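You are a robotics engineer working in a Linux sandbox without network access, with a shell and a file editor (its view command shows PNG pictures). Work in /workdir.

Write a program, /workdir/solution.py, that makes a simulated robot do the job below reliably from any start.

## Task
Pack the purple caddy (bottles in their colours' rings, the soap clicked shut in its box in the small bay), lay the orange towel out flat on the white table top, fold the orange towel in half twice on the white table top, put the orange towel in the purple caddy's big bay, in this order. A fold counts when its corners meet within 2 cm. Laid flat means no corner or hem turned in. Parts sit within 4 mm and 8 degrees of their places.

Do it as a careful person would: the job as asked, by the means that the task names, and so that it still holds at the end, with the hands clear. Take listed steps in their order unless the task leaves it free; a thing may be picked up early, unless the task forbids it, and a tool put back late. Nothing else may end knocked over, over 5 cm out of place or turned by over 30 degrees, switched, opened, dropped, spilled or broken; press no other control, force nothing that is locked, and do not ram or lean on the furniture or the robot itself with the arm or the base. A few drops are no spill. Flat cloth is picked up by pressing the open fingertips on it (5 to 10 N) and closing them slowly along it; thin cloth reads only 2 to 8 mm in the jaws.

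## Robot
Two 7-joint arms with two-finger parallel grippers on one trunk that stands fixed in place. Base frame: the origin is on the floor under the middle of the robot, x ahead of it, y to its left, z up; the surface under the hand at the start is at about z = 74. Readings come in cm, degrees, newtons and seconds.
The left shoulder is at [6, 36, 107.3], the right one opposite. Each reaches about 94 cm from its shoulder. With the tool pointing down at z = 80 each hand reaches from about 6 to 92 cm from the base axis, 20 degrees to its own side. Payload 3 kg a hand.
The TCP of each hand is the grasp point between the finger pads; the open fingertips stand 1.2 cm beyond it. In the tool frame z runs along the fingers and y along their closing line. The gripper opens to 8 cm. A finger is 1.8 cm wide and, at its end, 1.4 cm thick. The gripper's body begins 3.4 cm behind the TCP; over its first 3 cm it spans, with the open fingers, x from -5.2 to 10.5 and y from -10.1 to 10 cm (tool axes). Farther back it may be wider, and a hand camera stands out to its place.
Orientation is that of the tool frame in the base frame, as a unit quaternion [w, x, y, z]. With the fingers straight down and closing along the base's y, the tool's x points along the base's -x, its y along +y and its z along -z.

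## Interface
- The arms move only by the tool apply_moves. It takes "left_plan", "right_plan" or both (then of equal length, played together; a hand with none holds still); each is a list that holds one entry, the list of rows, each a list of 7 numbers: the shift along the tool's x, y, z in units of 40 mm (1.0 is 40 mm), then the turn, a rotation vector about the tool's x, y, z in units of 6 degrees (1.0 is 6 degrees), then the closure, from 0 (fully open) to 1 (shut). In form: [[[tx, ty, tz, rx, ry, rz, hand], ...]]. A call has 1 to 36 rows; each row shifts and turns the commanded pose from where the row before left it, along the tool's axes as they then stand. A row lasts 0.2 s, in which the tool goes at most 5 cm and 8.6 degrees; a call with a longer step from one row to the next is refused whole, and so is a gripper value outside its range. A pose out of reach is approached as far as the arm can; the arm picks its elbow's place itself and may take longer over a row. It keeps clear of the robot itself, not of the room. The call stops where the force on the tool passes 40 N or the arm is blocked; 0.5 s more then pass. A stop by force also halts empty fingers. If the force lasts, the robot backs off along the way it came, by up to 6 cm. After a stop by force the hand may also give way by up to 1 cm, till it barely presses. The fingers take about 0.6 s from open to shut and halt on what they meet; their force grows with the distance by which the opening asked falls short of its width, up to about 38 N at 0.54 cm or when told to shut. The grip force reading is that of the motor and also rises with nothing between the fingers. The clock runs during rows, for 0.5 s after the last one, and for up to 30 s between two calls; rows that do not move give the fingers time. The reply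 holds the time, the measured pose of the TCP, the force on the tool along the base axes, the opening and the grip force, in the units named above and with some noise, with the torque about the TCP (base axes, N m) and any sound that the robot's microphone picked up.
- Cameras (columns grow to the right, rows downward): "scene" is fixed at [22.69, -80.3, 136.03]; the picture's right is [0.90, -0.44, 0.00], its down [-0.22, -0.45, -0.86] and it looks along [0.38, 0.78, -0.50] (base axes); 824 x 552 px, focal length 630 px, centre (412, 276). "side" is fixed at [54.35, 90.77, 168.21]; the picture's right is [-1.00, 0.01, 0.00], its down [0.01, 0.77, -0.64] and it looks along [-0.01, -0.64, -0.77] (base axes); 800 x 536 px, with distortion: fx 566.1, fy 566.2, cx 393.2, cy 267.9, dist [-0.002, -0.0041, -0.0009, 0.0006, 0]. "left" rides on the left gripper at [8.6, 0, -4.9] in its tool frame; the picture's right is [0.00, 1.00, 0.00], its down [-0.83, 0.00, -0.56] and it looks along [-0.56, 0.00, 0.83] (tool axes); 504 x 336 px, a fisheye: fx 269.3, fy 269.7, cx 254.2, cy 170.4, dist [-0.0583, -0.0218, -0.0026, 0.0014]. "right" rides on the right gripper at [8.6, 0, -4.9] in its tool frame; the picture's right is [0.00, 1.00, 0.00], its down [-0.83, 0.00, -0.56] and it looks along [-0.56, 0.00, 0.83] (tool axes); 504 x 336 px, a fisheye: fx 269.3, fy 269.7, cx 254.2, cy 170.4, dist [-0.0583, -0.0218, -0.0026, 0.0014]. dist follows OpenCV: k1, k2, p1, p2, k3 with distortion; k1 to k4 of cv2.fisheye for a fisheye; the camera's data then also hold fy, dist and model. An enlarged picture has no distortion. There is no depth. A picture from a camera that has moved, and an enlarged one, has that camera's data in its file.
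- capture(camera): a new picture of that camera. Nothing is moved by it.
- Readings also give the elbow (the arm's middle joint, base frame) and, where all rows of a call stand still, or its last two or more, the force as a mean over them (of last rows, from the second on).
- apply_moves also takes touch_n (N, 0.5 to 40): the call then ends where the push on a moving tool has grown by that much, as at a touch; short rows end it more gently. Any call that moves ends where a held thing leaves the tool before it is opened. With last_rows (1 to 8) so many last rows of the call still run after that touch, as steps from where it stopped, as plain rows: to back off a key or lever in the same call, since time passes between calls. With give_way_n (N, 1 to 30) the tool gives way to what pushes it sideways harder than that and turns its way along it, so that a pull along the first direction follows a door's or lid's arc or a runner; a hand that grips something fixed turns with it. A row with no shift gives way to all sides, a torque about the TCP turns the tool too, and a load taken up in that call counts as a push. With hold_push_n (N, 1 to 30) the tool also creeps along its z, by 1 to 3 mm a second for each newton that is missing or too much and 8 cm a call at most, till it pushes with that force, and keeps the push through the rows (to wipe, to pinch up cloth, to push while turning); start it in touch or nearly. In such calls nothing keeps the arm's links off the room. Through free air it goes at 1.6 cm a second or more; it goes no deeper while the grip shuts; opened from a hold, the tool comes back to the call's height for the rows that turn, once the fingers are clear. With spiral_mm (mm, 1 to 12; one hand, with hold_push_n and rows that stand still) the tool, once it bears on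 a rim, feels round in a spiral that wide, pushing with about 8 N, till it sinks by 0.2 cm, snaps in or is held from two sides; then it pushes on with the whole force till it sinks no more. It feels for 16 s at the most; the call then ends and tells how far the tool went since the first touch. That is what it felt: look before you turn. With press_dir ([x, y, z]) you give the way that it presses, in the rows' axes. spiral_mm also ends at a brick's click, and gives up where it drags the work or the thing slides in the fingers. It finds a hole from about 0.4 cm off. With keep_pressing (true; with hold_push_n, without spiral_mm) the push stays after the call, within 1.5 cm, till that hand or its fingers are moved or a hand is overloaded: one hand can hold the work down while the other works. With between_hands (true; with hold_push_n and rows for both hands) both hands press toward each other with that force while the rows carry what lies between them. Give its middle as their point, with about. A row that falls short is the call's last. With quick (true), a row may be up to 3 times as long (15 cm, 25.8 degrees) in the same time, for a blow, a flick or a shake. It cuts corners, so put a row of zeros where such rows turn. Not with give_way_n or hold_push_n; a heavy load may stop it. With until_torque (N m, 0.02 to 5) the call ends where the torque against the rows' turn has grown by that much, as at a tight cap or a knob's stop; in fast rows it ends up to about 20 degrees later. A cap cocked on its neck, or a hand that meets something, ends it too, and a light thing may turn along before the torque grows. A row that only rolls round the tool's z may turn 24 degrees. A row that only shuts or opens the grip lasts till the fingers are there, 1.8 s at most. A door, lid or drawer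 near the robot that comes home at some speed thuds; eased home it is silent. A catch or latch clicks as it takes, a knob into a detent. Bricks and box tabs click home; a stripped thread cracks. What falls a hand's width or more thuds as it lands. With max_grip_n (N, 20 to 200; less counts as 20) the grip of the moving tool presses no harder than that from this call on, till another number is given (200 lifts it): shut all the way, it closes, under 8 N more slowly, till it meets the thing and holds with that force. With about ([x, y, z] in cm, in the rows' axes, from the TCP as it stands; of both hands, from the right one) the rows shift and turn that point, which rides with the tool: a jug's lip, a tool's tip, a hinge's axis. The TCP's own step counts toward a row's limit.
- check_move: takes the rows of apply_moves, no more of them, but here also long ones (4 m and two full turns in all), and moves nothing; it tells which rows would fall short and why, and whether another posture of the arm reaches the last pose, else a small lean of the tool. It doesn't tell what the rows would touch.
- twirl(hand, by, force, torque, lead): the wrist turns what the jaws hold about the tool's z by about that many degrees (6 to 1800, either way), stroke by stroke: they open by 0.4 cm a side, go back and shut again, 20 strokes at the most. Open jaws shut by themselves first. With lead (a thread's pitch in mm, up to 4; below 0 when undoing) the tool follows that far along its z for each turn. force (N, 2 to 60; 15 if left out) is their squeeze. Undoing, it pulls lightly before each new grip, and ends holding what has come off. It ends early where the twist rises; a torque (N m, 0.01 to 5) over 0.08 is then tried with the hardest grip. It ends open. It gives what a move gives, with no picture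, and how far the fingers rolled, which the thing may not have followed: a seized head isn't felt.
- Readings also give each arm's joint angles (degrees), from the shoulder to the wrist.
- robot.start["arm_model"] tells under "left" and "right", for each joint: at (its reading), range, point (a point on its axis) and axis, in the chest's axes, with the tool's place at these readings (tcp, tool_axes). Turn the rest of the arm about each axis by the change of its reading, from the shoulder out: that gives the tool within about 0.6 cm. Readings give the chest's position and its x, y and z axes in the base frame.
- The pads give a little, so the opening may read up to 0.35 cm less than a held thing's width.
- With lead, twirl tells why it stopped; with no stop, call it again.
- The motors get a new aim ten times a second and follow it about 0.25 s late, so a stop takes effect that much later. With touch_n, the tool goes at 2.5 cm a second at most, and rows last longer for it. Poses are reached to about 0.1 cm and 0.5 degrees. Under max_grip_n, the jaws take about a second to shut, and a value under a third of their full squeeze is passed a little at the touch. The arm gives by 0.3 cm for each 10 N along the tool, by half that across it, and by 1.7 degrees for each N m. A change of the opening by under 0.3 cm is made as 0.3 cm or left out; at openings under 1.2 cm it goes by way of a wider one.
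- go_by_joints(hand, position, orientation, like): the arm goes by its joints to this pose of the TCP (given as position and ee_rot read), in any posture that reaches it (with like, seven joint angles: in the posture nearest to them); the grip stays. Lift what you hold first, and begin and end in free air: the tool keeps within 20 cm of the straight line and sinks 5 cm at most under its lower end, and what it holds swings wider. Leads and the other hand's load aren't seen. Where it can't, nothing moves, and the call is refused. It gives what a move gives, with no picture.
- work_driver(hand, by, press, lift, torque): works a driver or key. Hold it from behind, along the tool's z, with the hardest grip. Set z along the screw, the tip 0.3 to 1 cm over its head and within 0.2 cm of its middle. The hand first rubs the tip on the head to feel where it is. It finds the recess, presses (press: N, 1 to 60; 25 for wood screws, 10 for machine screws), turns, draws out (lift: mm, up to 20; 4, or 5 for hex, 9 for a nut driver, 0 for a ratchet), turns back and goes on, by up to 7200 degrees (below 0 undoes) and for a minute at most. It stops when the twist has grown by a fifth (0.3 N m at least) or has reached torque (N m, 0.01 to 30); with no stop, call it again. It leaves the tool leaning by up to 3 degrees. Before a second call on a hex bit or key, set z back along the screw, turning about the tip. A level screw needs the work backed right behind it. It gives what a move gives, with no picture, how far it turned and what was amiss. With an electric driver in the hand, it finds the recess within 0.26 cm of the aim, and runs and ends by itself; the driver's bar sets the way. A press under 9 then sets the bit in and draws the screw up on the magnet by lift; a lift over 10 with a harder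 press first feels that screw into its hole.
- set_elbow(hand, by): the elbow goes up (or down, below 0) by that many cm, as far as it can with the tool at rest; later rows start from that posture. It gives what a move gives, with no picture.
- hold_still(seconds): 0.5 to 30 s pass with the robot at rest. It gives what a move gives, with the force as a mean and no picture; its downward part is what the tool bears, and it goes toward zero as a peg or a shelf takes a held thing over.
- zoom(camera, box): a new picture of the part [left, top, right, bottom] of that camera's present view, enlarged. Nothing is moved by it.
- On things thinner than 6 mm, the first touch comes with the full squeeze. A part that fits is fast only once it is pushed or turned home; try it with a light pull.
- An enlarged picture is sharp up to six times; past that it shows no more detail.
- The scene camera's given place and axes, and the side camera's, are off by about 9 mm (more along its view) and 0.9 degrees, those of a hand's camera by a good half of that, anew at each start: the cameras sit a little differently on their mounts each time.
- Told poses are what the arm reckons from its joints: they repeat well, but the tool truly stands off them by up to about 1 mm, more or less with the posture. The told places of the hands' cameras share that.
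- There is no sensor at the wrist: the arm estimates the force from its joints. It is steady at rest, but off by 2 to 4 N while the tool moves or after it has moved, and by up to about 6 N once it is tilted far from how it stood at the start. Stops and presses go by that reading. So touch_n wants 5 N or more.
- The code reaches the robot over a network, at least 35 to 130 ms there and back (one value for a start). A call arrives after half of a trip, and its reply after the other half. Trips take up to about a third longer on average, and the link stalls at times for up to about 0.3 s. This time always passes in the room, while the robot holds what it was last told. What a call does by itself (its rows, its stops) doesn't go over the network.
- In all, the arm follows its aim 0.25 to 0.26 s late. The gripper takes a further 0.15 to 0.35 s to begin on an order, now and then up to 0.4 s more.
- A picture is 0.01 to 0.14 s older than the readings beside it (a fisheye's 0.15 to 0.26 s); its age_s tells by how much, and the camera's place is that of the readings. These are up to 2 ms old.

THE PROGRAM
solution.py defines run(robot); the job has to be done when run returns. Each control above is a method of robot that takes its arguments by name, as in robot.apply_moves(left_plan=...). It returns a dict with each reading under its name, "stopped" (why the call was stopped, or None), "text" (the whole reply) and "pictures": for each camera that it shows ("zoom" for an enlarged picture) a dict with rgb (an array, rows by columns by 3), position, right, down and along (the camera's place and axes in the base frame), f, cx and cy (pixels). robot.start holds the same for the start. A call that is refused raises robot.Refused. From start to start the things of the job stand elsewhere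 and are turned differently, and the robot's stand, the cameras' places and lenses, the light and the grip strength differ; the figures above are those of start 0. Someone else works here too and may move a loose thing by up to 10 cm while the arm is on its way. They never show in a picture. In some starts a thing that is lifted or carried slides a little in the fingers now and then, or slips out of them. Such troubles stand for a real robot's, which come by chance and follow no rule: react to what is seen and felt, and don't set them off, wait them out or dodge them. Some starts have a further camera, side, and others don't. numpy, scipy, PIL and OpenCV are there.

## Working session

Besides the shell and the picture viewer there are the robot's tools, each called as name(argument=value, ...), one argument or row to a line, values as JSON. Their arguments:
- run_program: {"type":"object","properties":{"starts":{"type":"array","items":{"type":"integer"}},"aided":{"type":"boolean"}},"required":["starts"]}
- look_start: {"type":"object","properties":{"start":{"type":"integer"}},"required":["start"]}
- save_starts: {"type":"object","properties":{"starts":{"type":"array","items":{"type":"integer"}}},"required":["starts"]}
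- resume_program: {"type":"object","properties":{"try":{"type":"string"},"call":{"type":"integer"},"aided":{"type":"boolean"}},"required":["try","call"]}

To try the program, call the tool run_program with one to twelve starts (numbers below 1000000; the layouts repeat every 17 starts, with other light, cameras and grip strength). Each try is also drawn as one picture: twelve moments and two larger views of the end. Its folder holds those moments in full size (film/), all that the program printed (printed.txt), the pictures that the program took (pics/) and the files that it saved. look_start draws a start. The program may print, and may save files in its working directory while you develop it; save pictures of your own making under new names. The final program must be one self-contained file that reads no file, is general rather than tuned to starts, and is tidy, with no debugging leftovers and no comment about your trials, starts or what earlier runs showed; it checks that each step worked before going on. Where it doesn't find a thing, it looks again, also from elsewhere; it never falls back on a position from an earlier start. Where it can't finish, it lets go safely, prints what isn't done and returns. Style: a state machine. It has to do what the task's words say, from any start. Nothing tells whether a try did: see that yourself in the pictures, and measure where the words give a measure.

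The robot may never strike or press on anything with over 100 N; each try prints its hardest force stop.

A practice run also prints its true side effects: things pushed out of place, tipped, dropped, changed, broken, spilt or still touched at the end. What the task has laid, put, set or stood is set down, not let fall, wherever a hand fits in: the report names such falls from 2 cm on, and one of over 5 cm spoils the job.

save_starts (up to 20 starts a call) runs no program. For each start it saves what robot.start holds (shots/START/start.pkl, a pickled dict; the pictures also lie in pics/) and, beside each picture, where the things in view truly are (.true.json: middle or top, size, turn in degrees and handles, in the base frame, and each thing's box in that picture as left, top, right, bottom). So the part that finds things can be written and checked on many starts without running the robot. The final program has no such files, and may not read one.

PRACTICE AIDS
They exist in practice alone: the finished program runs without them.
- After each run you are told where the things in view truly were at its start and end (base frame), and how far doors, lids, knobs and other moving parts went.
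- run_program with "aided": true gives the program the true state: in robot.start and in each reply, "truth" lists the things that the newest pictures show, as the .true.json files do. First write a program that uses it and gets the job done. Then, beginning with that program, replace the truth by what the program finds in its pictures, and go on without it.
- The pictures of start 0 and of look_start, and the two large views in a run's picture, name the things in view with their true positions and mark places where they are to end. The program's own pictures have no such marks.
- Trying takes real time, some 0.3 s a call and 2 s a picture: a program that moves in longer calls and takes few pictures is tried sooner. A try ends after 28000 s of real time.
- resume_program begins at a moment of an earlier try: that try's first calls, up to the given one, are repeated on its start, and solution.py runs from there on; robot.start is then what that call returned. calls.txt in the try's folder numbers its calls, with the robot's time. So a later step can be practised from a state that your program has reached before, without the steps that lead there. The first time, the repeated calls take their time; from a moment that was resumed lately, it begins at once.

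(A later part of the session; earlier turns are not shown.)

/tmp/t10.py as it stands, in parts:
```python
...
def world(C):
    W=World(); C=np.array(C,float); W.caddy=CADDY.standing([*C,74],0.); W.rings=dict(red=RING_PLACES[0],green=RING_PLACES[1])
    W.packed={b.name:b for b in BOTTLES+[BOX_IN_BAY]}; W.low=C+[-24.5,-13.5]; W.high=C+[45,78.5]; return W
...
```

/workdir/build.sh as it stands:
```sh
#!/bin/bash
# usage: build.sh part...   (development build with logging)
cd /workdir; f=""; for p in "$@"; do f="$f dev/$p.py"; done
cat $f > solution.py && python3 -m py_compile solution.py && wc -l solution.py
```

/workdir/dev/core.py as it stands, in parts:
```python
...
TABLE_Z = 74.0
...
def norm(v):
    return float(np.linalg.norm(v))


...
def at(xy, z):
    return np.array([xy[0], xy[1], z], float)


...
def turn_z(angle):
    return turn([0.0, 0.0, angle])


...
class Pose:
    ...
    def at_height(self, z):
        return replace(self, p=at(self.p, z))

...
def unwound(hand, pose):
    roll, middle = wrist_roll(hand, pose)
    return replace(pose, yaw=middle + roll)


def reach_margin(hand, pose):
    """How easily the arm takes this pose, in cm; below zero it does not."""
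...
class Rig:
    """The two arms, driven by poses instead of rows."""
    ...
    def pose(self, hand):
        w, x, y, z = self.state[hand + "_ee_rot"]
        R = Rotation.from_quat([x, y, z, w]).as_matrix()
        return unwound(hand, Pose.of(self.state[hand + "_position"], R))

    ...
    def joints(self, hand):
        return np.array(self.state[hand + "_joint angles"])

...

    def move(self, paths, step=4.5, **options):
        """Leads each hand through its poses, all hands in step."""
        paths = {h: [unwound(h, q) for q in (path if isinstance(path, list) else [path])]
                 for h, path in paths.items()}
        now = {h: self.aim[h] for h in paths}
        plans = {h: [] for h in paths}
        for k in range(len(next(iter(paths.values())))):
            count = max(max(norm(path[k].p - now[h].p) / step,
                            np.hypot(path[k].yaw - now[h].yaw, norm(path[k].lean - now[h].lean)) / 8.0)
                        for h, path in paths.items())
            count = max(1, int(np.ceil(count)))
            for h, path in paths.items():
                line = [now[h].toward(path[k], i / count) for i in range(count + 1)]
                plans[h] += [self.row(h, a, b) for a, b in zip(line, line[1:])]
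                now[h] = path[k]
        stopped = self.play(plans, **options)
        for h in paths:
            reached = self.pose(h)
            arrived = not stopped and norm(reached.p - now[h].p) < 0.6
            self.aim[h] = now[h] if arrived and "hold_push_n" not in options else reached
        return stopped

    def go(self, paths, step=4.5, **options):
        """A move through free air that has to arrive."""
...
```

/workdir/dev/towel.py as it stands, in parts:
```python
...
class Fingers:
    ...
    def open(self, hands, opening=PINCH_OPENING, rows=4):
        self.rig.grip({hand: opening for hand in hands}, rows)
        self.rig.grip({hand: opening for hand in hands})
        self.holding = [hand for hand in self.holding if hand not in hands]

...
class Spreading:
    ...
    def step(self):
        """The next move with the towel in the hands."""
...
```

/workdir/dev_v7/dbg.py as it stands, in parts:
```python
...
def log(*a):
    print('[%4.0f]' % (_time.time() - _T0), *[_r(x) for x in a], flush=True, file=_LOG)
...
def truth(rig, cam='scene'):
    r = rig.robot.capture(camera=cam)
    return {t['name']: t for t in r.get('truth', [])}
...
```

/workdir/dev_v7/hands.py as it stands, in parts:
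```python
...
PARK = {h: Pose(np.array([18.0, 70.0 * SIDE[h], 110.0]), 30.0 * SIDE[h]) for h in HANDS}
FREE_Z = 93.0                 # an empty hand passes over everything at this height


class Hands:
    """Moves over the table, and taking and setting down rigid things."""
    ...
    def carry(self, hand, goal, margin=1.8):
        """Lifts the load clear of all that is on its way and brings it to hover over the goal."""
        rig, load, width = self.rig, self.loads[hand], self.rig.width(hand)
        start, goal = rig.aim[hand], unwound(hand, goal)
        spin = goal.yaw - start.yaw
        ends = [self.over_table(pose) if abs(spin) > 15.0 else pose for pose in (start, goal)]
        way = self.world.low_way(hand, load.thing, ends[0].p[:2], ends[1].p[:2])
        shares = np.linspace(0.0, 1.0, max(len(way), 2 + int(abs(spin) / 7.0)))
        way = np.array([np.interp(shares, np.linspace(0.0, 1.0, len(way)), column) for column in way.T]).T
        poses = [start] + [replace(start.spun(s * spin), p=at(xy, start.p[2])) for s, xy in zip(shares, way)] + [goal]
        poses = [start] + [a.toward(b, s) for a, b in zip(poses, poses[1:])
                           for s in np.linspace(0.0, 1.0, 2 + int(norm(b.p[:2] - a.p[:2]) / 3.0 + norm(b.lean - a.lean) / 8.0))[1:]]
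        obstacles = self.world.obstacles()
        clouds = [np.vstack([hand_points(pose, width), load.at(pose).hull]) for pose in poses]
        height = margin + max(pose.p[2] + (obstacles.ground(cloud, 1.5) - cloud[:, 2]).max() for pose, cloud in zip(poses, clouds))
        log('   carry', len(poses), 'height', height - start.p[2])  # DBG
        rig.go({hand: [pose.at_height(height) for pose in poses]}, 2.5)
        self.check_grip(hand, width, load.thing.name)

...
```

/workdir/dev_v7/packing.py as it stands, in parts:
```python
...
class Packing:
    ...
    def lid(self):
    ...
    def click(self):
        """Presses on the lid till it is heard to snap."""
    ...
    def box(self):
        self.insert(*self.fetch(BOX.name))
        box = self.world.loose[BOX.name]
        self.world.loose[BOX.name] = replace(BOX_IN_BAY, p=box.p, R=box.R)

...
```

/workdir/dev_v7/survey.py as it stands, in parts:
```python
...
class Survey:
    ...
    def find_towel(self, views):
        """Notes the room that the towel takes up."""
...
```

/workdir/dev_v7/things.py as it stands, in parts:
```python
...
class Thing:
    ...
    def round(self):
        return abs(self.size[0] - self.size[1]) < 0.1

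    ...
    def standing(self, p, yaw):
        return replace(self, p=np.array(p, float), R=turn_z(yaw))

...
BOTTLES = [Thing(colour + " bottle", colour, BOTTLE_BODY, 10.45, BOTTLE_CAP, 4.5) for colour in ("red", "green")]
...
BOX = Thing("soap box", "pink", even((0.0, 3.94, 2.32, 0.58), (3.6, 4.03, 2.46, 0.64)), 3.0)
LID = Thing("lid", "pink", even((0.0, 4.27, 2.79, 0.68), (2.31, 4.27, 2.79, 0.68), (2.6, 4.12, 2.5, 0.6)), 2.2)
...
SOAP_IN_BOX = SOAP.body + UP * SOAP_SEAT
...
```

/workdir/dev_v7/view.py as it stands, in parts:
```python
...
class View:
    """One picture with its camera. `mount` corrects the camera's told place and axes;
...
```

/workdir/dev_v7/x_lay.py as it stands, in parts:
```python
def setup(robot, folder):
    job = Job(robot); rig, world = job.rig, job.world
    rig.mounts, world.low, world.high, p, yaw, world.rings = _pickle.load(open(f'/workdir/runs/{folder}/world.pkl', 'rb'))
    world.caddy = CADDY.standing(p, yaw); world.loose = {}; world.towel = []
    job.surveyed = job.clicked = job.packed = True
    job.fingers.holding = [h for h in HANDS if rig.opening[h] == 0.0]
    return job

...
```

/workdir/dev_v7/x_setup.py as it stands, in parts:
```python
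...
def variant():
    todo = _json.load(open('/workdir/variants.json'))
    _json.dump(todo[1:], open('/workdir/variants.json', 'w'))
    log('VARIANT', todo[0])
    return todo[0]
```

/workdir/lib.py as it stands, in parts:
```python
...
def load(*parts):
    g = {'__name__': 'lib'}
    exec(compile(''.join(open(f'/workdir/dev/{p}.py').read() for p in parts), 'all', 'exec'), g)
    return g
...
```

```bash
cd /workdir; for s in 1000 1001 1002 1003 1004 1005 1006 1007 1008 1009 1010 1011; do echo "== $s"; sed -n '/PACK_SOAP/,/PUT_LID/p' runs/128_start$s/log.txt | grep -E 'take soap|gripped|lowered|stays high|placed soap |follow soap' | sed -E 's/ F\[[^]]*\]//g; s/ J\[.*//' | cut -c8-150; done; cat dev/survey.py | sed -n 1,185p
```

```text
== 1000
take soap left score 5.33 [66.59, 24.34, 77.25] -31.92 [0.0, 0.0] -> [44.42, 39.3, 78.45] 14.78 [0.0, 0.0]
   follow soap whole 1.0 misfit 0.03 moved [-0.07, 0.01, 0.0]
gripped 172.2 l [66.5, 24.29, 77.2] w3.56
   follow soap box whole 0.52 misfit 0.02 moved [-0.23, -0.02, 0.0]
lowered 184.6 l [44.19, 39.3, 78.8] w3.56
   stays high by 0.35
   follow soap box whole 1.0 misfit 0.03 moved [0.05, -0.02, 0.0]
   placed soap [48] 0.11 [0.04, 0.15, 0.0] 0.33
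== 1001
take soap left score 5.36 [66.97, 23.39, 77.25] -18.37 [0.0, 0.0] -> [51.23, 28.7, 78.45] -12.34 [0.0, 0.0]
   follow soap whole 1.0 misfit 0.05 moved [0.06, 0.03, 0.0]
gripped 182.1 l [67.09, 23.41, 77.25] w3.55
   follow soap box whole 0.52 misfit 0.03 moved [-0.09, 0.08, 0.0]
lowered 193.0 l [51.19, 28.84, 78.79] w3.55
   stays high by 0.34
   follow soap box whole 1.0 misfit 0.05 moved [0.01, -0.07, 0.0]
   placed soap [48] 0.09 [0.22, 0.1, 0.0] 0.28
== 1002
take soap left score 5.3 [67.04, 22.02, 77.25] -102.13 [0.0, 0.0] -> [52.82, 22.06, 78.45] 4.95 [0.0, 0.0]
   follow soap whole 1.0 misfit 0.03 moved [0.18, 0.04, 0.0]
gripped 216.4 l [67.19, 22.1, 77.24] w3.55
   follow soap box whole 0.52 misfit 0.02 moved [-0.04, 0.03, 0.0]
lowered 229.5 l [52.86, 22.04, 78.83] w3.55
   stays high by 0.38
   follow soap box whole 1.0 misfit 0.06 moved [-0.03, 0.03, 0.0]
   placed soap [48] 0.14 [0.16, 0.1, 0.0] -0.19
== 1003
take soap left score 5.35 [58.96, 49.71, 77.25] 12.49 [0.0, 0.0] -> [48.75, 44.81, 78.45] -78.41 [0.0, 0.0]
   follow soap whole 1.0 misfit 0.03 moved [-0.04, 0.08, 0.0]
gripped 165.6 l [58.92, 49.81, 77.23] w3.54
   follow soap box whole 0.52 misfit 0.02 moved [0.07, 0.19, 0.0]
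lowered 178.3 l [48.87, 44.97, 78.83] w3.54
   stays high by 0.38
   follow soap box whole 1.0 misfit 0.05 moved [-0.02, -0.01, 0.0]
   placed soap [48] 0.12 [-0.01, -0.18, 0.0] -0.7
== 1004
take soap left score 5.29 [78.75, 27.13, 77.25] 25.67 [0.0, 0.0] -> [63.26, 25.16, 78.45] -57.99 [0.0, 0.0]
   follow soap whole 1.0 misfit 0.02 moved [-0.04, -0.06, 0.0]
gripped 187.8 l [78.66, 27.09, 77.2] w3.56
   follow soap box whole 0.52 misfit 0.02 moved [-0.09, 0.18, 0.0]
lowered 200.3 l [63.11, 25.31, 78.8] w3.56
   stays high by 0.35
   follow soap box whole 1.0 misfit 0.03 moved [0.03, -0.09, 0.0]
   placed soap [48] 0.08 [0.03, -0.29, 0.0] -0.4
== 1005
take soap left score 5.28 [73.11, 25.48, 77.25] -132.98 [0.0, 0.0] -> [51.48, 34.73, 78.45] -11.99 [0.0, 0.0]
   follow soap whole 1.0 misfit 0.03 moved [0.02, 0.14, 0.0]
gripped 182.0 l [73.06, 25.66, 77.25] w3.57
   follow soap box whole 0.52 misfit 0.02 moved [-0.21, 0.17, 0.0]
lowered 195.6 l [51.26, 34.89, 78.83] w3.57
   stays high by 0.38
   follow soap box whole 1.0 misfit 0.04 moved [0.05, -0.04, 0.0]
   placed soap [48] 0.12 [-0.1, 0.06, 0.0] -0.41
== 1006
take soap left score 5.41 [58.52, 8.62, 77.25] -71.93 [0.0, 0.0] -> [73.39, 23.13, 78.45] -35.21 [0.0, 0.0]
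   follow soap whole 1.0 misfit 0.02 moved [-0.05, 0.08, 0.0]
gripped 185.0 l [58.5, 8.7, 77.25] w3.55
   follow soap box whole 0.52 misfit 0.02 moved [-0.18, 0.07, 0.0]
lowered 197.4 l [73.2, 23.21, 78.81] w3.55
   stays high by 0.36
   follow soap box whole 1.0 misfit 0.03 moved [0.08, -0.07, 0.0]
   placed soap [48] 0.09 [0.03, -0.02, 0.0] -1.8
== 1007
take soap left score 5.31 [49.6, 17.99, 77.25] -132.71 [0.0, 0.0] -> [52.89, 30.34, 78.45] -2.76 [0.0, 0.0]
   follow soap whole 1.0 misfit 0.02 moved [0.04, 0.04, 0.0]
gripped 180.1 l [49.59, 18.04, 77.17] w3.56
   follow soap box whole 0.52 misfit 0.02 moved [-0.15, 0.02, 0.0]
lowered 192.9 l [52.79, 30.35, 78.86] w3.56
   stays high by 0.41
   follow soap box whole 1.0 misfit 0.03 moved [0.11, 0.0, 0.0]
   placed soap [48] 0.11 [-0.14, 0.03, 0.0] -0.67
== 1008
take soap left score 5.38 [60.91, 14.14, 77.25] -90.93 [0.0, 0.0] -> [69.21, 21.73, 78.45] -89.87 [0.0, 0.0]
   follow soap whole 1.0 misfit 0.02 moved [0.04, 0.09, 0.0]
gripped 181.3 l [61.0, 14.19, 77.21] w3.56
   follow soap box whole 0.52 misfit 0.01 moved [0.04, 0.07, 0.0]
lowered 192.9 l [69.23, 21.76, 78.8] w3.56
   stays high by 0.35
   follow soap box whole 1.0 misfit 0.03 moved [0.08, 0.01, 0.0]
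   placed soap [48] 0.16 [-0.17, -0.12, 0.0] -0.19
== 1009
take soap left score 4.75 [82.18, 33.51, 77.25] -1.36 [10.0, -0.24] -> [67.6, 23.72, 78.45] -75.43 [2.52, -9.68]
   follow soap whole 1.0 misfit 0.04 moved [0.01, 0.15, 0.0]
gripped 199.8 l [82.17, 33.69, 77.24] w3.55
   follow soap box whole 0.54 misfit 0.02 moved [0.14, 0.12, 0.0]
lowered 211.9 l [67.83, 23.92, 78.94] w3.55
   stays high by 0.49
   follow soap box whole 1.0 misfit 0.03 moved [0.01, -0.03, 0.0]
   placed soap [48] 0.13 [0.19, -0.21, 0.0] -1.08
== 1010
take soap left score 5.38 [45.62, 30.66, 77.25] -68.42 [0.0, 0.0] -> [57.42, 41.66, 78.45] -4.3 [0.0, 0.0]
   follow soap whole 1.0 misfit 0.02 moved [-0.0, 0.05, 0.0]
gripped 213.0 l [45.64, 30.73, 77.24] w3.55
take soap left score 5.35 [51.32, 29.53, 77.25] -5.61 [0.0, 0.0] -> [57.42, 41.76, 78.45] -5.22 [0.0, 0.0]
   follow soap whole 1.0 misfit 0.03 moved [0.01, 0.09, 0.0]
gripped 321.3 l [51.31, 29.64, 77.28] w3.55
   follow soap box whole 0.52 misfit 0.02 moved [-0.07, 0.1, 0.0]
lowered 333.4 l [57.43, 41.85, 78.82] w3.55
   stays high by 0.37
   follow soap box whole 1.0 misfit 0.04 moved [0.03, 0.01, 0.0]
   placed soap [48] 0.08 [0.17, 0.1, 0.0] -1.11
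== 1011
take soap left score 5.3 [65.41, 31.37, 77.25] -117.76 [0.0, 0.0] -> [47.5, 31.8, 78.45] 0.61 [0.0, 0.0]
   follow soap whole 1.0 misfit 0.03 moved [0.04, 0.05, 0.0]
gripped 200.1 l [65.46, 31.4, 77.26] w3.55
   follow soap box whole 0.52 misfit 0.04 moved [-0.1, 0.07, 0.0]
lowered 213.3 l [47.45, 31.89, 78.85] w3.55
   stays high by 0.4
   follow soap box whole 1.0 misfit 0.04 moved [0.07, -0.01, 0.0]
   placed soap [48] 0.08 [0.07, 0.12, 0.0] -0.18


# ------------------------------------------------------------- looking round

class Survey:
    """Finds the table and what is on it with the cameras on the hands."""

    def __init__(self, rig, world, hands):
        self.rig, self.world, self.hands = rig, world, hands
        self.vain_reviews = 0         # how often in a row a thing was not found again; a poorer fit will do then

    def overview(self, hand, x, y):
        self.hands.travel(hand, Pose(np.array([x, y, 112.0]), 0.0, np.array([-12.0, 0.0])))
        return self.rig.look(hand)

    def sweep(self, hand, y):
        return [self.overview(hand, x, y) for x in (43.0, 63.0)]

    def find_caddy(self, views):
        """Notes the caddy, the way round that it stands and which ring is where."""
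        world, best = self.world, 0.3
        for caddy, _ in candidates(views, [CADDY], world.low, world.high)[:2]:
            for flip in (0.0, 180.0):
                caddy = caddy.nudged(np.r_[np.zeros(5), flip])
                for places in (RING_PLACES, RING_PLACES[::-1]):
                    rings = {bottle.colour: place for bottle, place in zip(BOTTLES, places)}
                    shown = np.mean([max(ring_at(view, colour, caddy.place(place + UP * RING_HEIGHT), 2.0)[1]
                                         for view in views) for colour, place in rings.items()])
                    log('  caddy', caddy.p, caddy.yaw, 'rings', shown)  # DBG
                    if shown > best:
                        best, world.caddy, world.rings = shown, caddy, rings
        return world.caddy is not None

    def find_loose(self, views, makes):
        """Notes where these things stand; returns those that the views do not show."""
        world = self.world
        for make in makes:
            world.loose.pop(make.name, None)
        for colour in {make.colour for make in makes}:
            wanted = [make for make in makes if make.colour == colour]
            found = candidates(views, wanted, world.low, world.high, world.lookalikes(wanted[0]))[:len(wanted)]
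            if len(found) == len(wanted):
                found.sort(key=lambda entry: -unevenness(entry[1], entry[0]))
                log('  found', colour, [(thing.p, thing.yaw, unevenness(view, thing)) for thing, view in found])  # DBG
                for make, (thing, _) in zip(wanted, found):
                    world.loose[make.name] = make.standing(thing.p, thing.yaw)
        return [make for make in makes if make.name not in world.loose]

    def find_towel(self, views):
        """Notes the room that the towel takes up."""
        charts = [Chart(view, self.world.low, self.world.high, 0.4, UP * (TABLE_Z + 1.5)) for view in views]
        patches = [(chart, part) for chart in charts for part in chart.parts(chart.mask("orange"), 5.0, 60.0)[:1]]
        whole = [(chart, part) for chart, part in patches if not (chart.grown(part, 1.0) & ~chart.seen).any()]
        if patches:
            border = np.vstack([chart.border(part) for chart, part in (whole[:1] or patches)])
            core = (border + border.mean(axis=0)) / 2
            self.world.towel = [np.array([at(xy, TABLE_Z + z) for xy in ring]) for ring, z in ((border, 4.5), (core, 9.5))]

    def circle(self, hand, middle):
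        """Views of a place from three sides."""
        self.hands.take_turn(hand)
        spoke, views = middle[:2] - SHOULDER[hand][:2], []
        middle = SHOULDER[hand][:2] + unit(spoke) * np.clip(norm(spoke), 42.0, 66.0)
        for yaw, shift, z in ((75.0, -7.0, 96.0), (-85.0, 2.0, 102.0), (-170.0, -3.0, 95.0)):
            xy = np.minimum(middle + [0.0, shift], [np.inf, self.world.high[1] - 12.0])
            self.hands.travel(hand, Pose(at(xy, z), heading(spoke) + SIDE[hand] * yaw))
            views.append(self.rig.look(hand))
        return views

    def calibrate(self, hand, views, middle):
        """Views the place from several sides to learn how the camera sits on the hand; returns the things refitted."""
        world = self.world
        views += self.circle(hand, middle)
        things = [world.caddy] + list(world.loose.values())
        sightings = {thing: [outline for view in views for outline in outlines(view, thing, 3.0, world.lookalikes(thing))[:1]]
                     for thing in things}
        self.rig.mounts[hand], things, misfit = calibrated({thing: seen for thing, seen in sightings.items() if seen})
        for view in views:
            view.remount(self.rig.mounts[hand])
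        log('mount', hand, self.rig.mounts[hand], 'misfit', misfit, [len(s) for s in sightings.values()])  # DBG
        if misfit > 0.08:
            raise Setback(f"the views of the {hand} camera do not agree")
        return {thing.name: thing for thing in things}

    def first_look(self):
        rig, world = self.rig, self.world
        views, lane = {"right": []}, np.clip(rig.aim["right"].p[1] - 15.0, -55.0, -10.0)
        for y in (lane, lane - 20.0, lane - 40.0):
            views["right"] += self.sweep("right", max(y, -65.0))
            if self.find_caddy(views["right"]):
                break
        else:
            raise Setback("the caddy is not to be seen")
        world.high[1] = max(table_round([rig.look("left")] + views["right"], world.caddy)[1][1], world.caddy.p[1] + 56.0)
        views["left"] = self.sweep("left", min(rig.aim["left"].p[1] - 8.0, world.high[1] - 16.0))
        world.low, world.high = table_round(views["left"] + views["right"], world.caddy)
        makes = BOTTLES + [SOAP, BOX, LID]
        if self.find_loose(views["left"] + views["right"], makes):
            self.search(makes)
        self.find_towel(views["right"] + views["left"])
        world.caddy = self.calibrate("right", views["right"], world.caddy.place([-10.0, 0.0, 0.0]))[CADDY.name]
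        middle = np.mean([thing.p for thing in world.loose.values()], axis=0)
        found = self.calibrate("left", views["left"], middle)
        world.loose.update({name: thing for name, thing in found.items() if name in world.loose})
        world.low, world.high = table_round(views["left"] + views["right"], world.caddy)
        log('table', world.low - world.caddy.p[:2], world.high - world.caddy.p[:2], world.rings)  # DBG

    def search(self, makes):
        """Looks over the table, lane by lane, till all these things are found."""
        world, views = self.world, []
        for hand, y in (("left", world.high[1] - 20.0), ("right", world.caddy.p[1] + 22.0),
                        ("left", world.high[1] - 32.0), ("right", world.caddy.p[1])):
            self.hands.take_turn(hand)
            views += self.sweep(hand, y)
            missing = self.find_loose(views, makes)
            if not missing:
                return
        raise Setback("not to be seen: " + ", ".join(make.name for make in missing))

    def both_lanes(self):
        """Views of the whole table."""
        views = []
        lanes = {"left": self.world.high[1] - 22.0, "right": self.world.caddy.p[1] + 14.0}
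        for hand in sorted(HANDS, key=self.hands.parked):
            self.hands.take_turn(hand)
            views += self.sweep(hand, lanes[hand])
        return views

    def refit(self, thing, views, reach, slack=0.0):
        """The thing where these views agree that it stands, within reach of its last place; None if they don't."""
        hiders = self.world.lookalikes(thing)
        seen = [outline for view in views for outline in outlines(view, thing, reach, hiders)[:1]]
        found, misfit = fitted(thing, seen) if len(seen) > 1 else (None, np.inf)
        log('   refit', thing.name, len(seen), misfit, found and found.p - thing.p)  # DBG
        return found if misfit < 0.1 + slack + norm(thing.size) / 600.0 else None

    def stray(self, thing, views):
        """Looks for a thing that has left its place and may have fallen over."""
        world, patches = self.world, []
        hiders = world.lookalikes(thing) + [world.goal(other) for other in world.packed.values()]
        for view in views:
            chart = Chart(view, world.low, world.high, 0.3, UP * (TABLE_Z + 2.0))
            for other in hiders:
                chart.seen &= ~chart.inside(chart.cast(other.hull))
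            patches += [(part.sum(), chart.xy[part].mean(axis=0)) for part in chart.parts(chart.mask(thing.colour), 3.0, 6.0)[:3]]
        tried = []
        for _, centre in sorted(patches, key=lambda patch: -patch[0]):
            if len(tried) < 3 and all(norm(centre - other) > 6.0 for other in tried):
                tried.append(centre)
                hand = min(HANDS, key=lambda h: abs(norm(centre - SHOULDER[h][:2]) - 45.0))
                found = fitted_however_it_lies(thing, centre, self.circle(hand, centre), hiders)
                if found is not None:
                    return found
        raise Setback(f"the {thing.name} is not to be seen on the table")

    def inspect_caddy(self):
        """Views of the caddy's small bays."""
        return self.circle("right", self.world.caddy.place([-12.0, 0.0, 0.0]))

    def review(self):
        """Looks the table over again and notes where everything has come to lie."""
        world, views = self.world, self.both_lanes()
        caddy = self.refit(world.caddy, views, 12.0)
        if caddy is None and self.find_caddy(views):
            caddy = self.refit(world.caddy, views, 3.0)
        if caddy is not None and norm(caddy.p - world.caddy.p) + abs(wrap(caddy.yaw - world.caddy.yaw)) / 3.0 > 0.6:
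            world.caddy = caddy
        self.find_towel(views)
        if LID.name in world.loose:
            box = world.loose[BOX.name]
            shut = None if SOAP.name in world.loose else self.refit(SHUT_BOX.standing(box.p, box.yaw), views, 3.0)
            world.loose[BOX.name] = shut or replace(box, cap=SOAP_IN_BOX)
            if shut is not None:
                del world.loose[LID.name]
        strays = []
        for name in sorted(world.loose, key=lambda name: name != BOX.name):
            thing = world.loose[name]
            in_place = name != LID.name and world.off_place(thing, views) < 1.0
            found = world.goal(thing) if in_place else self.refit(thing.on_table(), views, 6.0, 0.08 * min(self.vain_reviews, 2))
            world.loose[name] = found or thing
            strays += [thing] * (found is None)
        self.vain_reviews += 1
        for thing in strays:
            world.loose[thing.name] = self.stray(thing, views)
        self.vain_reviews = 0
```

```bash
cd /workdir; for s in 1000 1001 1002 1003 1005 1006 1007 1010 1011; do echo "== $s"; sed -n '/PUT_LID/,/PACKED/p' runs/128_start$s/log.txt | grep -E 'take soap box|hooked|pressed|gripped|lowered|stays high|placed soap |carry' | sed -E 's/ J\[[^]]*\]//; s/stopped in.*//' | cut -c8-150; done
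```

```text
== 1000
gripped 204.2 l [55.53, 29.56, 76.18] F[-0.9, 2.2, 0.1] w5.64  None
   carry 9 height 6.46
   carry 5 height 0.0
hooked, high 0.08 220.7 l [44.78, 40.54, 79.48] F[-0.1, 1.4, 2.5] w5.64  
pressed 232.4 l [44.88, 40.59, 80.92] F[-0.6, 0.9, 4.9] w0.91 heard: snap 
take soap box left score 3.64 [44.79, 40.68, 78.5] 16.17 [0.0, 0.0] -> [36.65, -23.47, 79.0] -90.07 [0.0, 0.0]
gripped 244.3 l [44.79, 40.7, 78.46] F[-0.7, 1.5, -0.2] w5.64 heard: snap None
   carry 35 height 5.36
lowered 259.3 l [36.69, -23.59, 78.99] F[-1.9, 1.0, 1.0] w5.64 heard: snap 
   stays high by -0.01
   placed soap box [28, 27] 0.07 [-0.13, 0.1, 0.0] 0.81
== 1001
gripped 208.3 l [57.61, 16.09, 76.2] F[0.5, -0.7, 1.0] w5.62  None
   carry 16 height 6.4
   carry 5 height 0.0
hooked, high 0.02 225.9 l [52.18, 29.53, 79.42] F[-0.4, -1.6, 1.4] w5.62  
pressed 234.0 l [52.25, 29.56, 81.02] F[-0.7, -0.1, 4.7] w0.97 heard: snap 
take soap box left score 5.37 [52.11, 29.74, 78.5] -12.91 [0.0, 0.0] -> [53.52, 12.45, 78.5] -90.0 [0.0, 0.0]
gripped 247.9 l [52.16, 29.75, 78.53] F[0.4, -1.5, 0.3] w5.66 heard: snap None
   carry 15 height 1.71
lowered 254.5 l [53.53, 12.42, 78.54] F[0.9, -0.2, 0.9] w5.66 heard: snap 
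take soap box right score 1.71 [53.53, 12.42, 78.54] 90.32 [-0.08, -0.24] -> [31.62, -33.8, 79.0] -90.25 [0.0, 0.0]
gripped 280.1 r [53.42, 12.43, 78.56] F[-0.3, -0.5, -1.6] w5.66 heard: snap None
   carry 33 height 7.6
lowered 296.3 r [31.82, -33.78, 79.07] F[-0.2, -0.2, -1.1] w5.66 heard: snap 
   stays high by 0.07
   placed soap box [28, 28] 0.12 [0.02, 0.22, 0.0] 0.74
== 1002
gripped 246.8 l [41.31, 21.32, 76.25] F[0.8, -1.5, -0.2] w5.65  None
   carry 13 height 6.4
   carry 5 height 0.0
hooked, high 0.07 264.9 l [51.89, 20.97, 79.47] F[0.2, -0.8, 1.6] w5.65  
pressed 273.5 l [51.96, 20.95, 80.92] F[-0.9, -2.3, 2.9] w1.07 heard: snap 
take soap box right score 3.9 [51.89, 21.11, 78.5] 185.0 [0.0, 0.0] -> [36.64, -28.95, 79.0] -90.02 [0.0, 0.0]
gripped 298.6 r [52.09, 20.88, 78.5] F[-0.4, 1.5, 0.5] w5.65 heard: snap None
   carry 43 height 5.48
lowered 314.8 r [36.74, -28.92, 79.02] F[-1.5, 0.5, 0.3] w5.65 heard: snap 
   stays high by 0.02
   placed soap box [29, 16] 0.02 [-0.08, -0.08, 0.0] -0.06
== 1003
gripped 196.1 l [60.04, 36.8, 76.17] F[-1.0, -1.2, 1.2] w5.63  None
   carry 15 height 6.42
   carry 4 height 0.0
hooked, high 0.00 213.2 l [47.64, 45.67, 79.4] F[0.1, -1.0, 2.3] w5.63  
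pressed 221.9 l [47.64, 45.59, 80.91] F[-1.6, -0.4, 3.3] w1.01 heard: snap 
take soap box left score 5.32 [47.6, 45.61, 78.5] -78.99 [0.0, 0.0] -> [41.65, -13.67, 79.0] -90.0 [0.0, 0.0]
gripped 232.9 l [47.6, 45.7, 78.48] F[-1.8, -1.3, 1.1] w5.63 heard: snap None
   carry 34 height 5.4
lowered 247.7 l [41.73, -13.64, 78.97] F[-1.2, -0.6, 1.0] w5.63 heard: snap 
   stays high by -0.03
   placed soap box [11, 34, 32] 0.06 [0.17, -0.17, 0.0] 0.25
== 1005
gripped 212.7 l [62.92, 23.79, 76.21] F[-0.9, -1.1, -0.2] w5.65  None
   carry 15 height 6.39
   carry 5 height 0.0
hooked, high -0.01 228.8 l [50.21, 33.97, 79.39] F[-2.1, 0.1, 0.0] w5.65  
pressed 237.4 l [50.21, 34.01, 81.05] F[-2.2, 0.3, 3.5] w1.04 heard: snap 
take soap box left score 2.59 [50.19, 33.96, 78.5] -11.45 [9.8, -1.99] -> [36.5, -28.64, 79.0] -90.03 [-0.0, -10.0]
gripped 250.0 l [50.13, 33.93, 78.44] F[-0.4, -1.1, -0.5] w5.68 heard: snap None
   carry 35 height 7.58
lowered 267.4 l [36.56, -28.74, 78.95] F[-0.5, -2.0, 1.0] w5.68 heard: snap 
   stays high by -0.05
   placed soap box [30, 16] 0.02 [0.05, -0.08, 0.0] 0.92
== 1006
gripped 223.5 l [85.85, 10.72, 76.11] F[-0.8, -1.6, -1.5] w5.66  None
   carry 31 height 3.82
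lowered 235.5 l [57.16, 1.49, 76.12] F[-1.5, -1.1, -1.0] w5.66  
gripped 249.0 l [57.04, 1.33, 76.13] F[-1.2, 1.3, 1.8] w5.63  None
   carry 13 height 6.52
   carry 5 height 0.0
hooked, high -0.07 268.3 l [71.91, 22.74, 79.33] F[-2.4, 1.5, 0.3] w5.63  
pressed 276.3 l [72.04, 22.75, 81.09] F[-1.4, -0.4, 3.9] w0.99 heard: snap 
take soap box left score 5.41 [71.82, 22.77, 78.5] -34.63 [0.0, 0.0] -> [57.26, 1.47, 78.5] -90.0 [0.0, 0.0]
gripped 288.6 l [71.93, 22.77, 78.47] F[-0.8, 1.7, -1.6] w5.65 heard: snap None
   carry 14 height 1.69
lowered 296.4 l [57.32, 1.43, 78.49] F[-0.5, 0.5, -0.1] w5.65 heard: snap 
take soap box right score 5.05 [57.32, 1.43, 78.49] 90.0 [-0.16, 0.0] -> [56.54, -38.8, 79.0] -89.92 [0.0, 0.0]
gripped 320.7 r [57.21, 1.41, 78.54] F[-0.4, -1.6, -0.6] w5.65 heard: snap None
   carry 29 height 5.37
lowered 332.8 r [56.58, -38.82, 79.02] F[0.6, -1.4, -0.2] w5.65 heard: snap 
   stays high by 0.02
   placed soap box [18, 30, 28] 0.08 [0.07, -0.16, 0.0] 0.65
== 1007
gripped 206.2 l [69.63, 23.03, 76.16] F[0.2, -0.1, 0.6] w5.64  None
   carry 10 height 6.4
   carry 5 height 0.0
hooked, high -0.03 223.1 l [51.86, 29.33, 79.37] F[0.3, -0.3, 1.4] w5.64  
pressed 231.7 l [51.9, 29.35, 80.95] F[0.0, -1.1, 2.6] w0.96 heard: snap 
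take soap box left score 3.37 [51.82, 29.29, 78.5] -2.97 [9.99, -0.52] -> [41.44, -33.79, 79.0] -90.03 [-0.0, -10.0]
gripped 244.1 l [51.88, 29.35, 78.51] F[-0.9, 0.3, 0.6] w5.64 heard: snap None
   carry 38 height 4.89
lowered 259.2 l [41.53, -33.8, 79.05] F[0.1, -0.7, 0.1] w5.64 heard: snap 
   stays high by 0.05
   placed soap box [35, 28] 0.06 [0.1, -0.02, 0.0] 0.59
== 1010
gripped 346.8 l [66.44, 29.36, 76.16] F[0.5, 0.6, -1.0] w5.64 heard: thud None
   carry 10 height 6.4
   carry 5 height 0.0
hooked, high -0.04 363.3 l [56.4, 40.84, 79.36] F[0.1, 0.1, 0.9] w5.64  
pressed 371.5 l [56.46, 40.86, 81.04] F[-0.6, -1.0, 1.7] w0.95 heard: snap 
take soap box left score 5.32 [56.39, 40.92, 78.5] -3.88 [0.0, 0.0] -> [46.58, -18.76, 79.0] -90.1 [0.0, 0.0]
gripped 383.8 l [56.44, 40.9, 78.55] F[-1.2, 1.1, -1.0] w5.66 heard: snap None
   carry 33 height 5.34
lowered 398.9 l [46.61, -18.84, 79.03] F[0.1, 0.1, 0.9] w5.66 heard: snap 
   stays high by 0.03
   placed soap box [30, 29] 0.05 [-0.16, 0.14, 0.0] -1.36
== 1011
gripped 228.7 l [59.75, 20.16, 76.14] F[0.0, -0.5, 1.8] w5.65  None
   carry 10 height 6.41
   carry 5 height 0.0
hooked, high -0.06 245.5 l [48.27, 33.01, 79.34] F[0.7, 0.1, 1.3] w5.65  
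pressed 255.4 l [48.38, 32.86, 80.93] F[0.4, -0.1, 3.0] w1.02 heard: snap 
take soap box left score 3.65 [48.23, 33.05, 78.5] 1.71 [0.0, 0.0] -> [46.44, -28.64, 79.0] -89.66 [0.0, 0.0]
gripped 267.7 l [48.23, 32.94, 78.58] F[-0.6, 0.1, 1.5] w5.65 heard: snap None
   carry 35 height 5.28
lowered 281.6 l [46.5, -28.74, 79.09] F[0.5, -0.1, 1.2] w5.65 heard: snap 
   stays high by 0.09
   placed soap box [32, 27] 0.04 [-0.13, -0.01, 0.0] 0.3
```

```bash
cd /workdir; awk '$2>194 && $2<199' runs/128_start1001/calls.txt; cat > dev/x_soap.py <<'E'

def soap_now(rig, tag):
    t = truth(rig); 
    if 'soap box' not in t or 'soap bar' not in t: log('SOAP', tag, 'unseen', list(t)); return
    b, s = t['soap box'], t['soap bar']
    d = np.array(s['centre']) - b['centre']
    log('SOAP', tag, rig.state['time_s'], turn_z(-b['yaw']) @ d, 'box', b['centre'], b['yaw'], b.get('tilt'))
def traced(cls, name):
    f = getattr(cls, name)
    def g(self, *a, **k):
        r = f(self, *a, **k); soap_now(self.rig, name); return r
    setattr(cls, name, g)
for n in ('grasp', 'carry', 'lower', 'release'): traced(Hands, n)
for n in ('click',): traced(Packing, n)
def run(robot):
    V = variant()
    job = setup(robot, V['world']); rig, world = job.rig, job.world
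    job.fingers.holding = []; job.packed = job.clicked = False
    t = truth(rig)
    for thing in BOTTLES: world.packed[thing.name] = thing
    world.loose[BOX.name] = replace(BOX, cap=SOAP_IN_BOX).standing(at(t['soap box']['centre'], TABLE_Z), t['soap box']['yaw'])
    world.loose[LID.name] = LID.standing(at(t['soap box lid']['centre'], TABLE_Z), t['soap box lid']['yaw'])
    job.survey.find_towel([View(robot.capture(camera='scene')['pictures']['scene'])])
    soap_now(rig, 'start')
    job.packing.lid(); job.packing.click(); job.packing.box()
E
echo '[{"world":"128_start1001"}]' > variants.json; ./build.sh core view things plan world hands survey packing cloth towel dbg job x_setup x_soap
```

```text
103 194.9 s apply_moves
104 196.0 s apply_moves
105 197.1 s hold_still
106 197.1 s capture
2622 solution.py
```

resume_program(
  try="128_start1001",
  call=106,
  aided=true,
)

```text
start 1001: the program ran to its end; ended at 305 s after 73 calls; force stops 0; side effects: none; picture: runs/129_start1001/film.png
truly, at the start (base frame, cm): soap box middle [51.2, 28.7, 75.8], turned -12.0 degrees; soap bar middle [67.0, 23.4, 75.7], turned 162.0 degrees; shampoo bottle middle [27.6, 28.4, 79.5], turned 68.0 degrees; rinse bottle middle [29.6, 18.4, 79.5], turned -133.0 degrees; soap box lid middle [57.6, 16.2, 75.3], turned -97.0 degrees; orange towel middle [46.7, -7.2, 76.3], its own corners [[46.5, 5.0, 75.7], [47.6, -6.4, 74.3], [49.7, -22.5, 75.0], [46.2, 2.1, 77.8]], 25% lying open; white table top top [58.5, -7.5, 74.0], turned -90.0 degrees; purple caddy's big bay top [51.4, -40.0, 74.5], turned -90.0 degrees; bath caddy middle [48.0, -40.0, 76.9], turned -90.0 degrees; floor fan vanes middle [58.8, 61.9, 99.0], turned to 0.0 degrees (shut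 0.0, open 180.0)
truly, at the end (base frame, cm): soap box middle [31.6, -33.9, 76.3], turned 90.0 degrees; soap bar middle [31.6, -34.3, 77.4], turned -90.0 degrees; shampoo bottle middle [31.7, -42.0, 80.0], turned 84.0 degrees; rinse bottle middle [31.6, -48.1, 80.0], turned -149.0 degrees; soap box lid middle [31.6, -33.9, 78.9], turned 90.0 degrees; orange towel middle [46.7, -7.2, 76.3], its own corners [[46.5, 5.0, 75.7], [47.6, -6.4, 74.3], [49.7, -22.5, 75.0], [46.2, 2.1, 77.8]], 25% lying open; white table top top [58.5, -7.5, 74.0], turned -90.0 degrees; purple caddy's big bay top [51.4, -40.0, 74.5], turned -90.0 degrees; bath caddy middle [48.0, -40.0, 76.9], turned -90.0 degrees; floor fan vanes middle [58.8, 61.9, 99.0], turned to 0.0 degrees (shut 0.0, open 180.0)
truly, parts that move: floor fan vanes turns from 0 (shut) to 180 (open) degrees: 0 at the start, 0 to 0 on the way, 0 at the end
```

```bash
cd /workdir; grep -E 'SOAP|take' runs/129_start1001/log.txt | cut -c1-200
```

```text
[ 108] SOAP start 197.1 [-0.14, 0.17, 1.1] box [51.2, 28.7, 75.8] -12.0 0
[ 108] take lid left score 5.36 [57.6, 16.2, 76.2] -97.0 [0.0, 0.0] -> [51.2, 28.7, 79.4] -12.0 [0.0, 0.0]
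[ 117] SOAP grasp 209.7 [-0.14, 0.17, 1.1] box [51.2, 28.7, 75.8] -12.0 0
[ 121] SOAP carry 214.0 [-0.14, 0.17, 1.1] box [51.2, 28.7, 75.8] -12.0 0
[ 125] SOAP carry 216.9 [-0.14, 0.17, 1.1] box [51.2, 28.7, 75.8] -12.0 0
[ 136] SOAP release 229.8 [-0.14, 0.17, 1.1] box [52.3, 29.5, 75.8] -12.0 0
[ 142] SOAP click 236.9 [-0.14, 0.17, 1.1] box [52.3, 29.5, 75.8] -12.0 0
[ 146] take soap box left score 5.37 [52.23, 29.52, 78.5] -12.21 [0.0, 0.0] -> [53.52, 12.45, 78.5] -90.0 [0.0, 0.0]
[ 155] SOAP grasp 252.1 [-0.12, 0.08, 1.1] box [52.3, 29.6, 75.8] -12.0 0
[ 159] SOAP carry 255.7 [-0.2, 0.0, 1.1] box [53.5, 12.4, 77.5] -90.0 0
[ 163] SOAP lower 259.5 [-0.2, 0.0, 1.1] box [53.6, 12.4, 75.8] -90.0 0
[ 165] SOAP release 261.9 [-0.2, 0.1, 1.1] box [53.5, 12.4, 75.8] -90.0 0
[ 165] take soap box right score 1.71 [53.52, 12.52, 78.53] 89.92 [0.24, 0.08] -> [31.62, -33.8, 79.0] -90.25 [0.0, 0.0]
[ 178] SOAP grasp 285.0 [-0.1, 0.1, 1.1] box [53.4, 12.5, 75.8] -90.0 0
[ 188] SOAP carry 294.7 [-0.4, -0.0, 1.1] box [31.8, -33.9, 83.3] 90.0 0
[ 195] SOAP lower 302.1 [-0.4, -0.0, 1.1] box [31.6, -33.9, 76.3] 90.0 0
[ 198] SOAP release 305.4 [-0.4, -0.0, 1.1] box [31.6, -33.9, 76.3] 90.0 0
```

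```bash
cd /workdir; python3 - <<'E'
p='dev/core.py'; s=open(p).read()
s=s.replace('''    def move(self, paths, step=4.5, **options):
        """Leads each hand through its poses, all hands in step."""''','''    def move(self, paths, step=4.5, swing=8.0, **options):
        """Leads each hand through its poses, all hands together, by so many cm and degrees in a row at the most."""''')
s=s.replace("norm(path[k].lean - now[h].lean)) / 8.0)","norm(path[k].lean - now[h].lean)) / swing)")
open(p,'w').write(s)
p='dev/hands.py'; s=open(p).read()
s=s.replace('''        rig.go({hand: [pose.at_height(height) for pose in poses]}, 2.5)
''','''        pace = GENTLE_PACE if load.thing.name == BOX.name else PACE
        rig.go({hand: [pose.at_height(height) for pose in poses]}, **pace)
''')
s=s.replace('''passes over everything at this height
''','''passes over everything at this height
PACE = dict(step=2.5, swing=8.0)
GENTLE_PACE = dict(step=0.8, swing=2.5)          # the soap slides about in its box
''')
open(p,'w').write(s)
E
echo '[{"world":"128_start1001"}]' > variants.json; ./build.sh core view things plan world hands survey packing cloth towel dbg job x_setup x_soap
```

```text
2625 solution.py
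```

resume_program(
  try="128_start1001",
  call=106,
  aided=true,
)

```text
start 1001: the program ran to its end; ended at 321 s after 74 calls; force stops 0; side effects: none; picture: runs/130_start1001/film.png
truly, at the start (base frame, cm): soap box middle [51.2, 28.7, 75.8], turned -12.0 degrees; soap bar middle [67.0, 23.4, 75.7], turned 162.0 degrees; shampoo bottle middle [27.6, 28.4, 79.5], turned 68.0 degrees; rinse bottle middle [29.6, 18.4, 79.5], turned -133.0 degrees; soap box lid middle [57.6, 16.2, 75.3], turned -97.0 degrees; orange towel middle [46.7, -7.2, 76.3], its own corners [[46.5, 5.0, 75.7], [47.6, -6.4, 74.3], [49.7, -22.5, 75.0], [46.2, 2.1, 77.8]], 25% lying open; white table top top [58.5, -7.5, 74.0], turned -90.0 degrees; purple caddy's big bay top [51.4, -40.0, 74.5], turned -90.0 degrees; bath caddy middle [48.0, -40.0, 76.9], turned -90.0 degrees; floor fan vanes middle [58.8, 61.9, 99.0], turned to 0.0 degrees (shut 0.0, open 180.0)
truly, at the end (base frame, cm): soap box middle [31.6, -33.7, 76.3], turned 91.0 degrees; soap bar middle [31.6, -34.2, 77.4], turned -89.0 degrees; shampoo bottle middle [31.7, -42.0, 80.0], turned 84.0 degrees; rinse bottle middle [31.6, -48.1, 80.0], turned -149.0 degrees; soap box lid middle [31.7, -33.7, 79.0], turned 91.0 degrees; orange towel middle [46.7, -7.2, 76.3], its own corners [[46.5, 5.0, 75.7], [47.6, -6.4, 74.3], [49.7, -22.5, 75.0], [46.2, 2.1, 77.8]], 25% lying open; white table top top [58.5, -7.5, 74.0], turned -90.0 degrees; purple caddy's big bay top [51.4, -40.0, 74.5], turned -90.0 degrees; bath caddy middle [48.0, -40.0, 76.9], turned -90.0 degrees; floor fan vanes middle [58.8, 61.9, 99.0], turned to 0.0 degrees (shut 0.0, open 180.0)
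truly, parts that move: floor fan vanes turns from 0 (shut) to 180 (open) degrees: 0 at the start, 0 to 0 on the way, 0 at the end
```

```bash
cd /workdir; grep -E 'SOAP|take' runs/130_start1001/log.txt | cut -c1-200
```

```text
[   3] SOAP start 197.1 [-0.14, 0.17, 1.1] box [51.2, 28.7, 75.8] -12.0 0
[   3] take lid left score 5.36 [57.6, 16.2, 76.2] -97.0 [0.0, 0.0] -> [51.2, 28.7, 79.4] -12.0 [0.0, 0.0]
[  12] SOAP grasp 209.6 [-0.14, 0.17, 1.1] box [51.2, 28.7, 75.8] -12.0 0
[  16] SOAP carry 213.9 [-0.14, 0.17, 1.1] box [51.2, 28.7, 75.8] -12.0 0
[  20] SOAP carry 216.8 [-0.14, 0.17, 1.1] box [51.2, 28.7, 75.8] -12.0 0
[  30] SOAP release 229.5 [-0.24, 0.15, 1.1] box [52.3, 29.5, 75.8] -12.0 0
[  36] SOAP click 236.5 [-0.14, 0.17, 1.1] box [52.3, 29.5, 75.8] -12.0 0
[  39] take soap box left score 5.37 [52.21, 29.55, 78.5] -12.48 [0.0, 0.0] -> [53.52, 12.45, 78.5] -90.0 [0.0, 0.0]
[  47] SOAP grasp 250.6 [-0.14, 0.17, 1.1] box [52.3, 29.5, 75.8] -12.0 0
[  56] SOAP carry 260.0 [-0.2, 0.1, 1.1] box [53.5, 12.5, 77.5] -89.0 0
[  61] SOAP lower 263.8 [-0.1, 0.2, 1.1] box [53.5, 12.4, 75.8] -89.0 0
[  63] SOAP release 266.0 [-0.2, 0.2, 1.1] box [53.5, 12.4, 75.8] -89.0 0
[  63] take soap box right score 1.71 [53.51, 12.33, 78.47] 90.16 [0.08, -0.24] -> [31.62, -33.8, 79.0] -90.25 [0.0, 0.0]
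[  76] SOAP grasp 288.5 [-0.2, 0.1, 1.1] box [53.4, 12.4, 75.8] -90.0 0
[  96] SOAP carry 310.3 [-0.4, 0.11, 1.1] box [31.9, -33.3, 83.4] 92.0 0
[ 103] SOAP lower 317.8 [-0.5, 0.11, 1.1] box [31.7, -33.7, 76.3] 91.0 0
[ 106] SOAP release 321.1 [-0.5, 0.01, 1.1] box [31.6, -33.7, 76.3] 91.0 0
```

```bash
cd /workdir; cat > dev/x_soap2.py <<'E'
_go = Rig.go
def _chunks(self, paths, step=4.5, **o):
    p = paths.get('right')
    if 'swing' in o and isinstance(p, list) and len(p) > 20:
        for k in range(0, len(p), 3):
            _go(self, {'right': p[k:k + 3]}, step, **o)
            a, r = p[k:k + 3][-1], self.pose('right')
            log('   aim', a.p, a.yaw, 'err', r.p - a.p, r.yaw - unwound('right', a).yaw, r.lean - a.lean, 'margin', reach_margin('right', a), np.round(self.joints('right')))
            soap_now(self, 'chunk')
    else: _go(self, paths, step, **o)
Rig.go = _chunks
E
echo '[{"world":"128_start1001"}]' > variants.json; ./build.sh core view things plan world hands survey packing cloth towel dbg job x_setup x_soap x_soap2; python3 - <<'E'
import pickle
s=pickle.load(open('/workdir/shots/200/start.pkl','rb')); print(s['arm_model']['right']['range'])
E
```

```text
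2636 solution.py
[[-164.0, 164.0], [-99.0, 99.0], [-164.0, 164.0], [6.0, 174.0], [-164.0, 164.0], [-33.0, 179.0], [-209.0, 119.0]]
```

resume_program(
  try="128_start1001",
  call=106,
  aided=true,
)

```text
start 1001: the program ran to its end; ended at 325 s after 93 calls; force stops 0; side effects: none; picture: runs/131_start1001/film.png
truly, at the start (base frame, cm): soap box middle [51.2, 28.7, 75.8], turned -12.0 degrees; soap bar middle [67.0, 23.4, 75.7], turned 162.0 degrees; shampoo bottle middle [27.6, 28.4, 79.5], turned 68.0 degrees; rinse bottle middle [29.6, 18.4, 79.5], turned -133.0 degrees; soap box lid middle [57.6, 16.2, 75.3], turned -97.0 degrees; orange towel middle [46.7, -7.2, 76.3], its own corners [[46.5, 5.0, 75.7], [47.6, -6.4, 74.3], [49.7, -22.5, 75.0], [46.2, 2.1, 77.8]], 25% lying open; white table top top [58.5, -7.5, 74.0], turned -90.0 degrees; purple caddy's big bay top [51.4, -40.0, 74.5], turned -90.0 degrees; bath caddy middle [48.0, -40.0, 76.9], turned -90.0 degrees; floor fan vanes middle [58.8, 61.9, 99.0], turned to 0.0 degrees (shut 0.0, open 180.0)
truly, at the end (base frame, cm): soap box middle [31.8, -33.8, 76.3], turned 90.0 degrees; soap bar middle [31.8, -34.3, 77.4], turned -90.0 degrees; shampoo bottle middle [31.7, -42.0, 80.0], turned 84.0 degrees; rinse bottle middle [31.6, -48.1, 80.0], turned -149.0 degrees; soap box lid middle [31.8, -33.8, 78.9], turned 90.0 degrees; orange towel middle [46.7, -7.2, 76.3], its own corners [[46.5, 5.0, 75.7], [47.6, -6.4, 74.3], [49.7, -22.5, 75.0], [46.2, 2.1, 77.8]], 25% lying open; white table top top [58.5, -7.5, 74.0], turned -90.0 degrees; purple caddy's big bay top [51.4, -40.0, 74.5], turned -90.0 degrees; bath caddy middle [48.0, -40.0, 76.9], turned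 -90.0 degrees; floor fan vanes middle [58.8, 61.9, 99.0], turned to 0.0 degrees (shut 0.0, open 180.0)
truly, parts that move: floor fan vanes turns from 0 (shut) to 180 (open) degrees: 0 at the start, 0 to 0 on the way, 0 at the end
```

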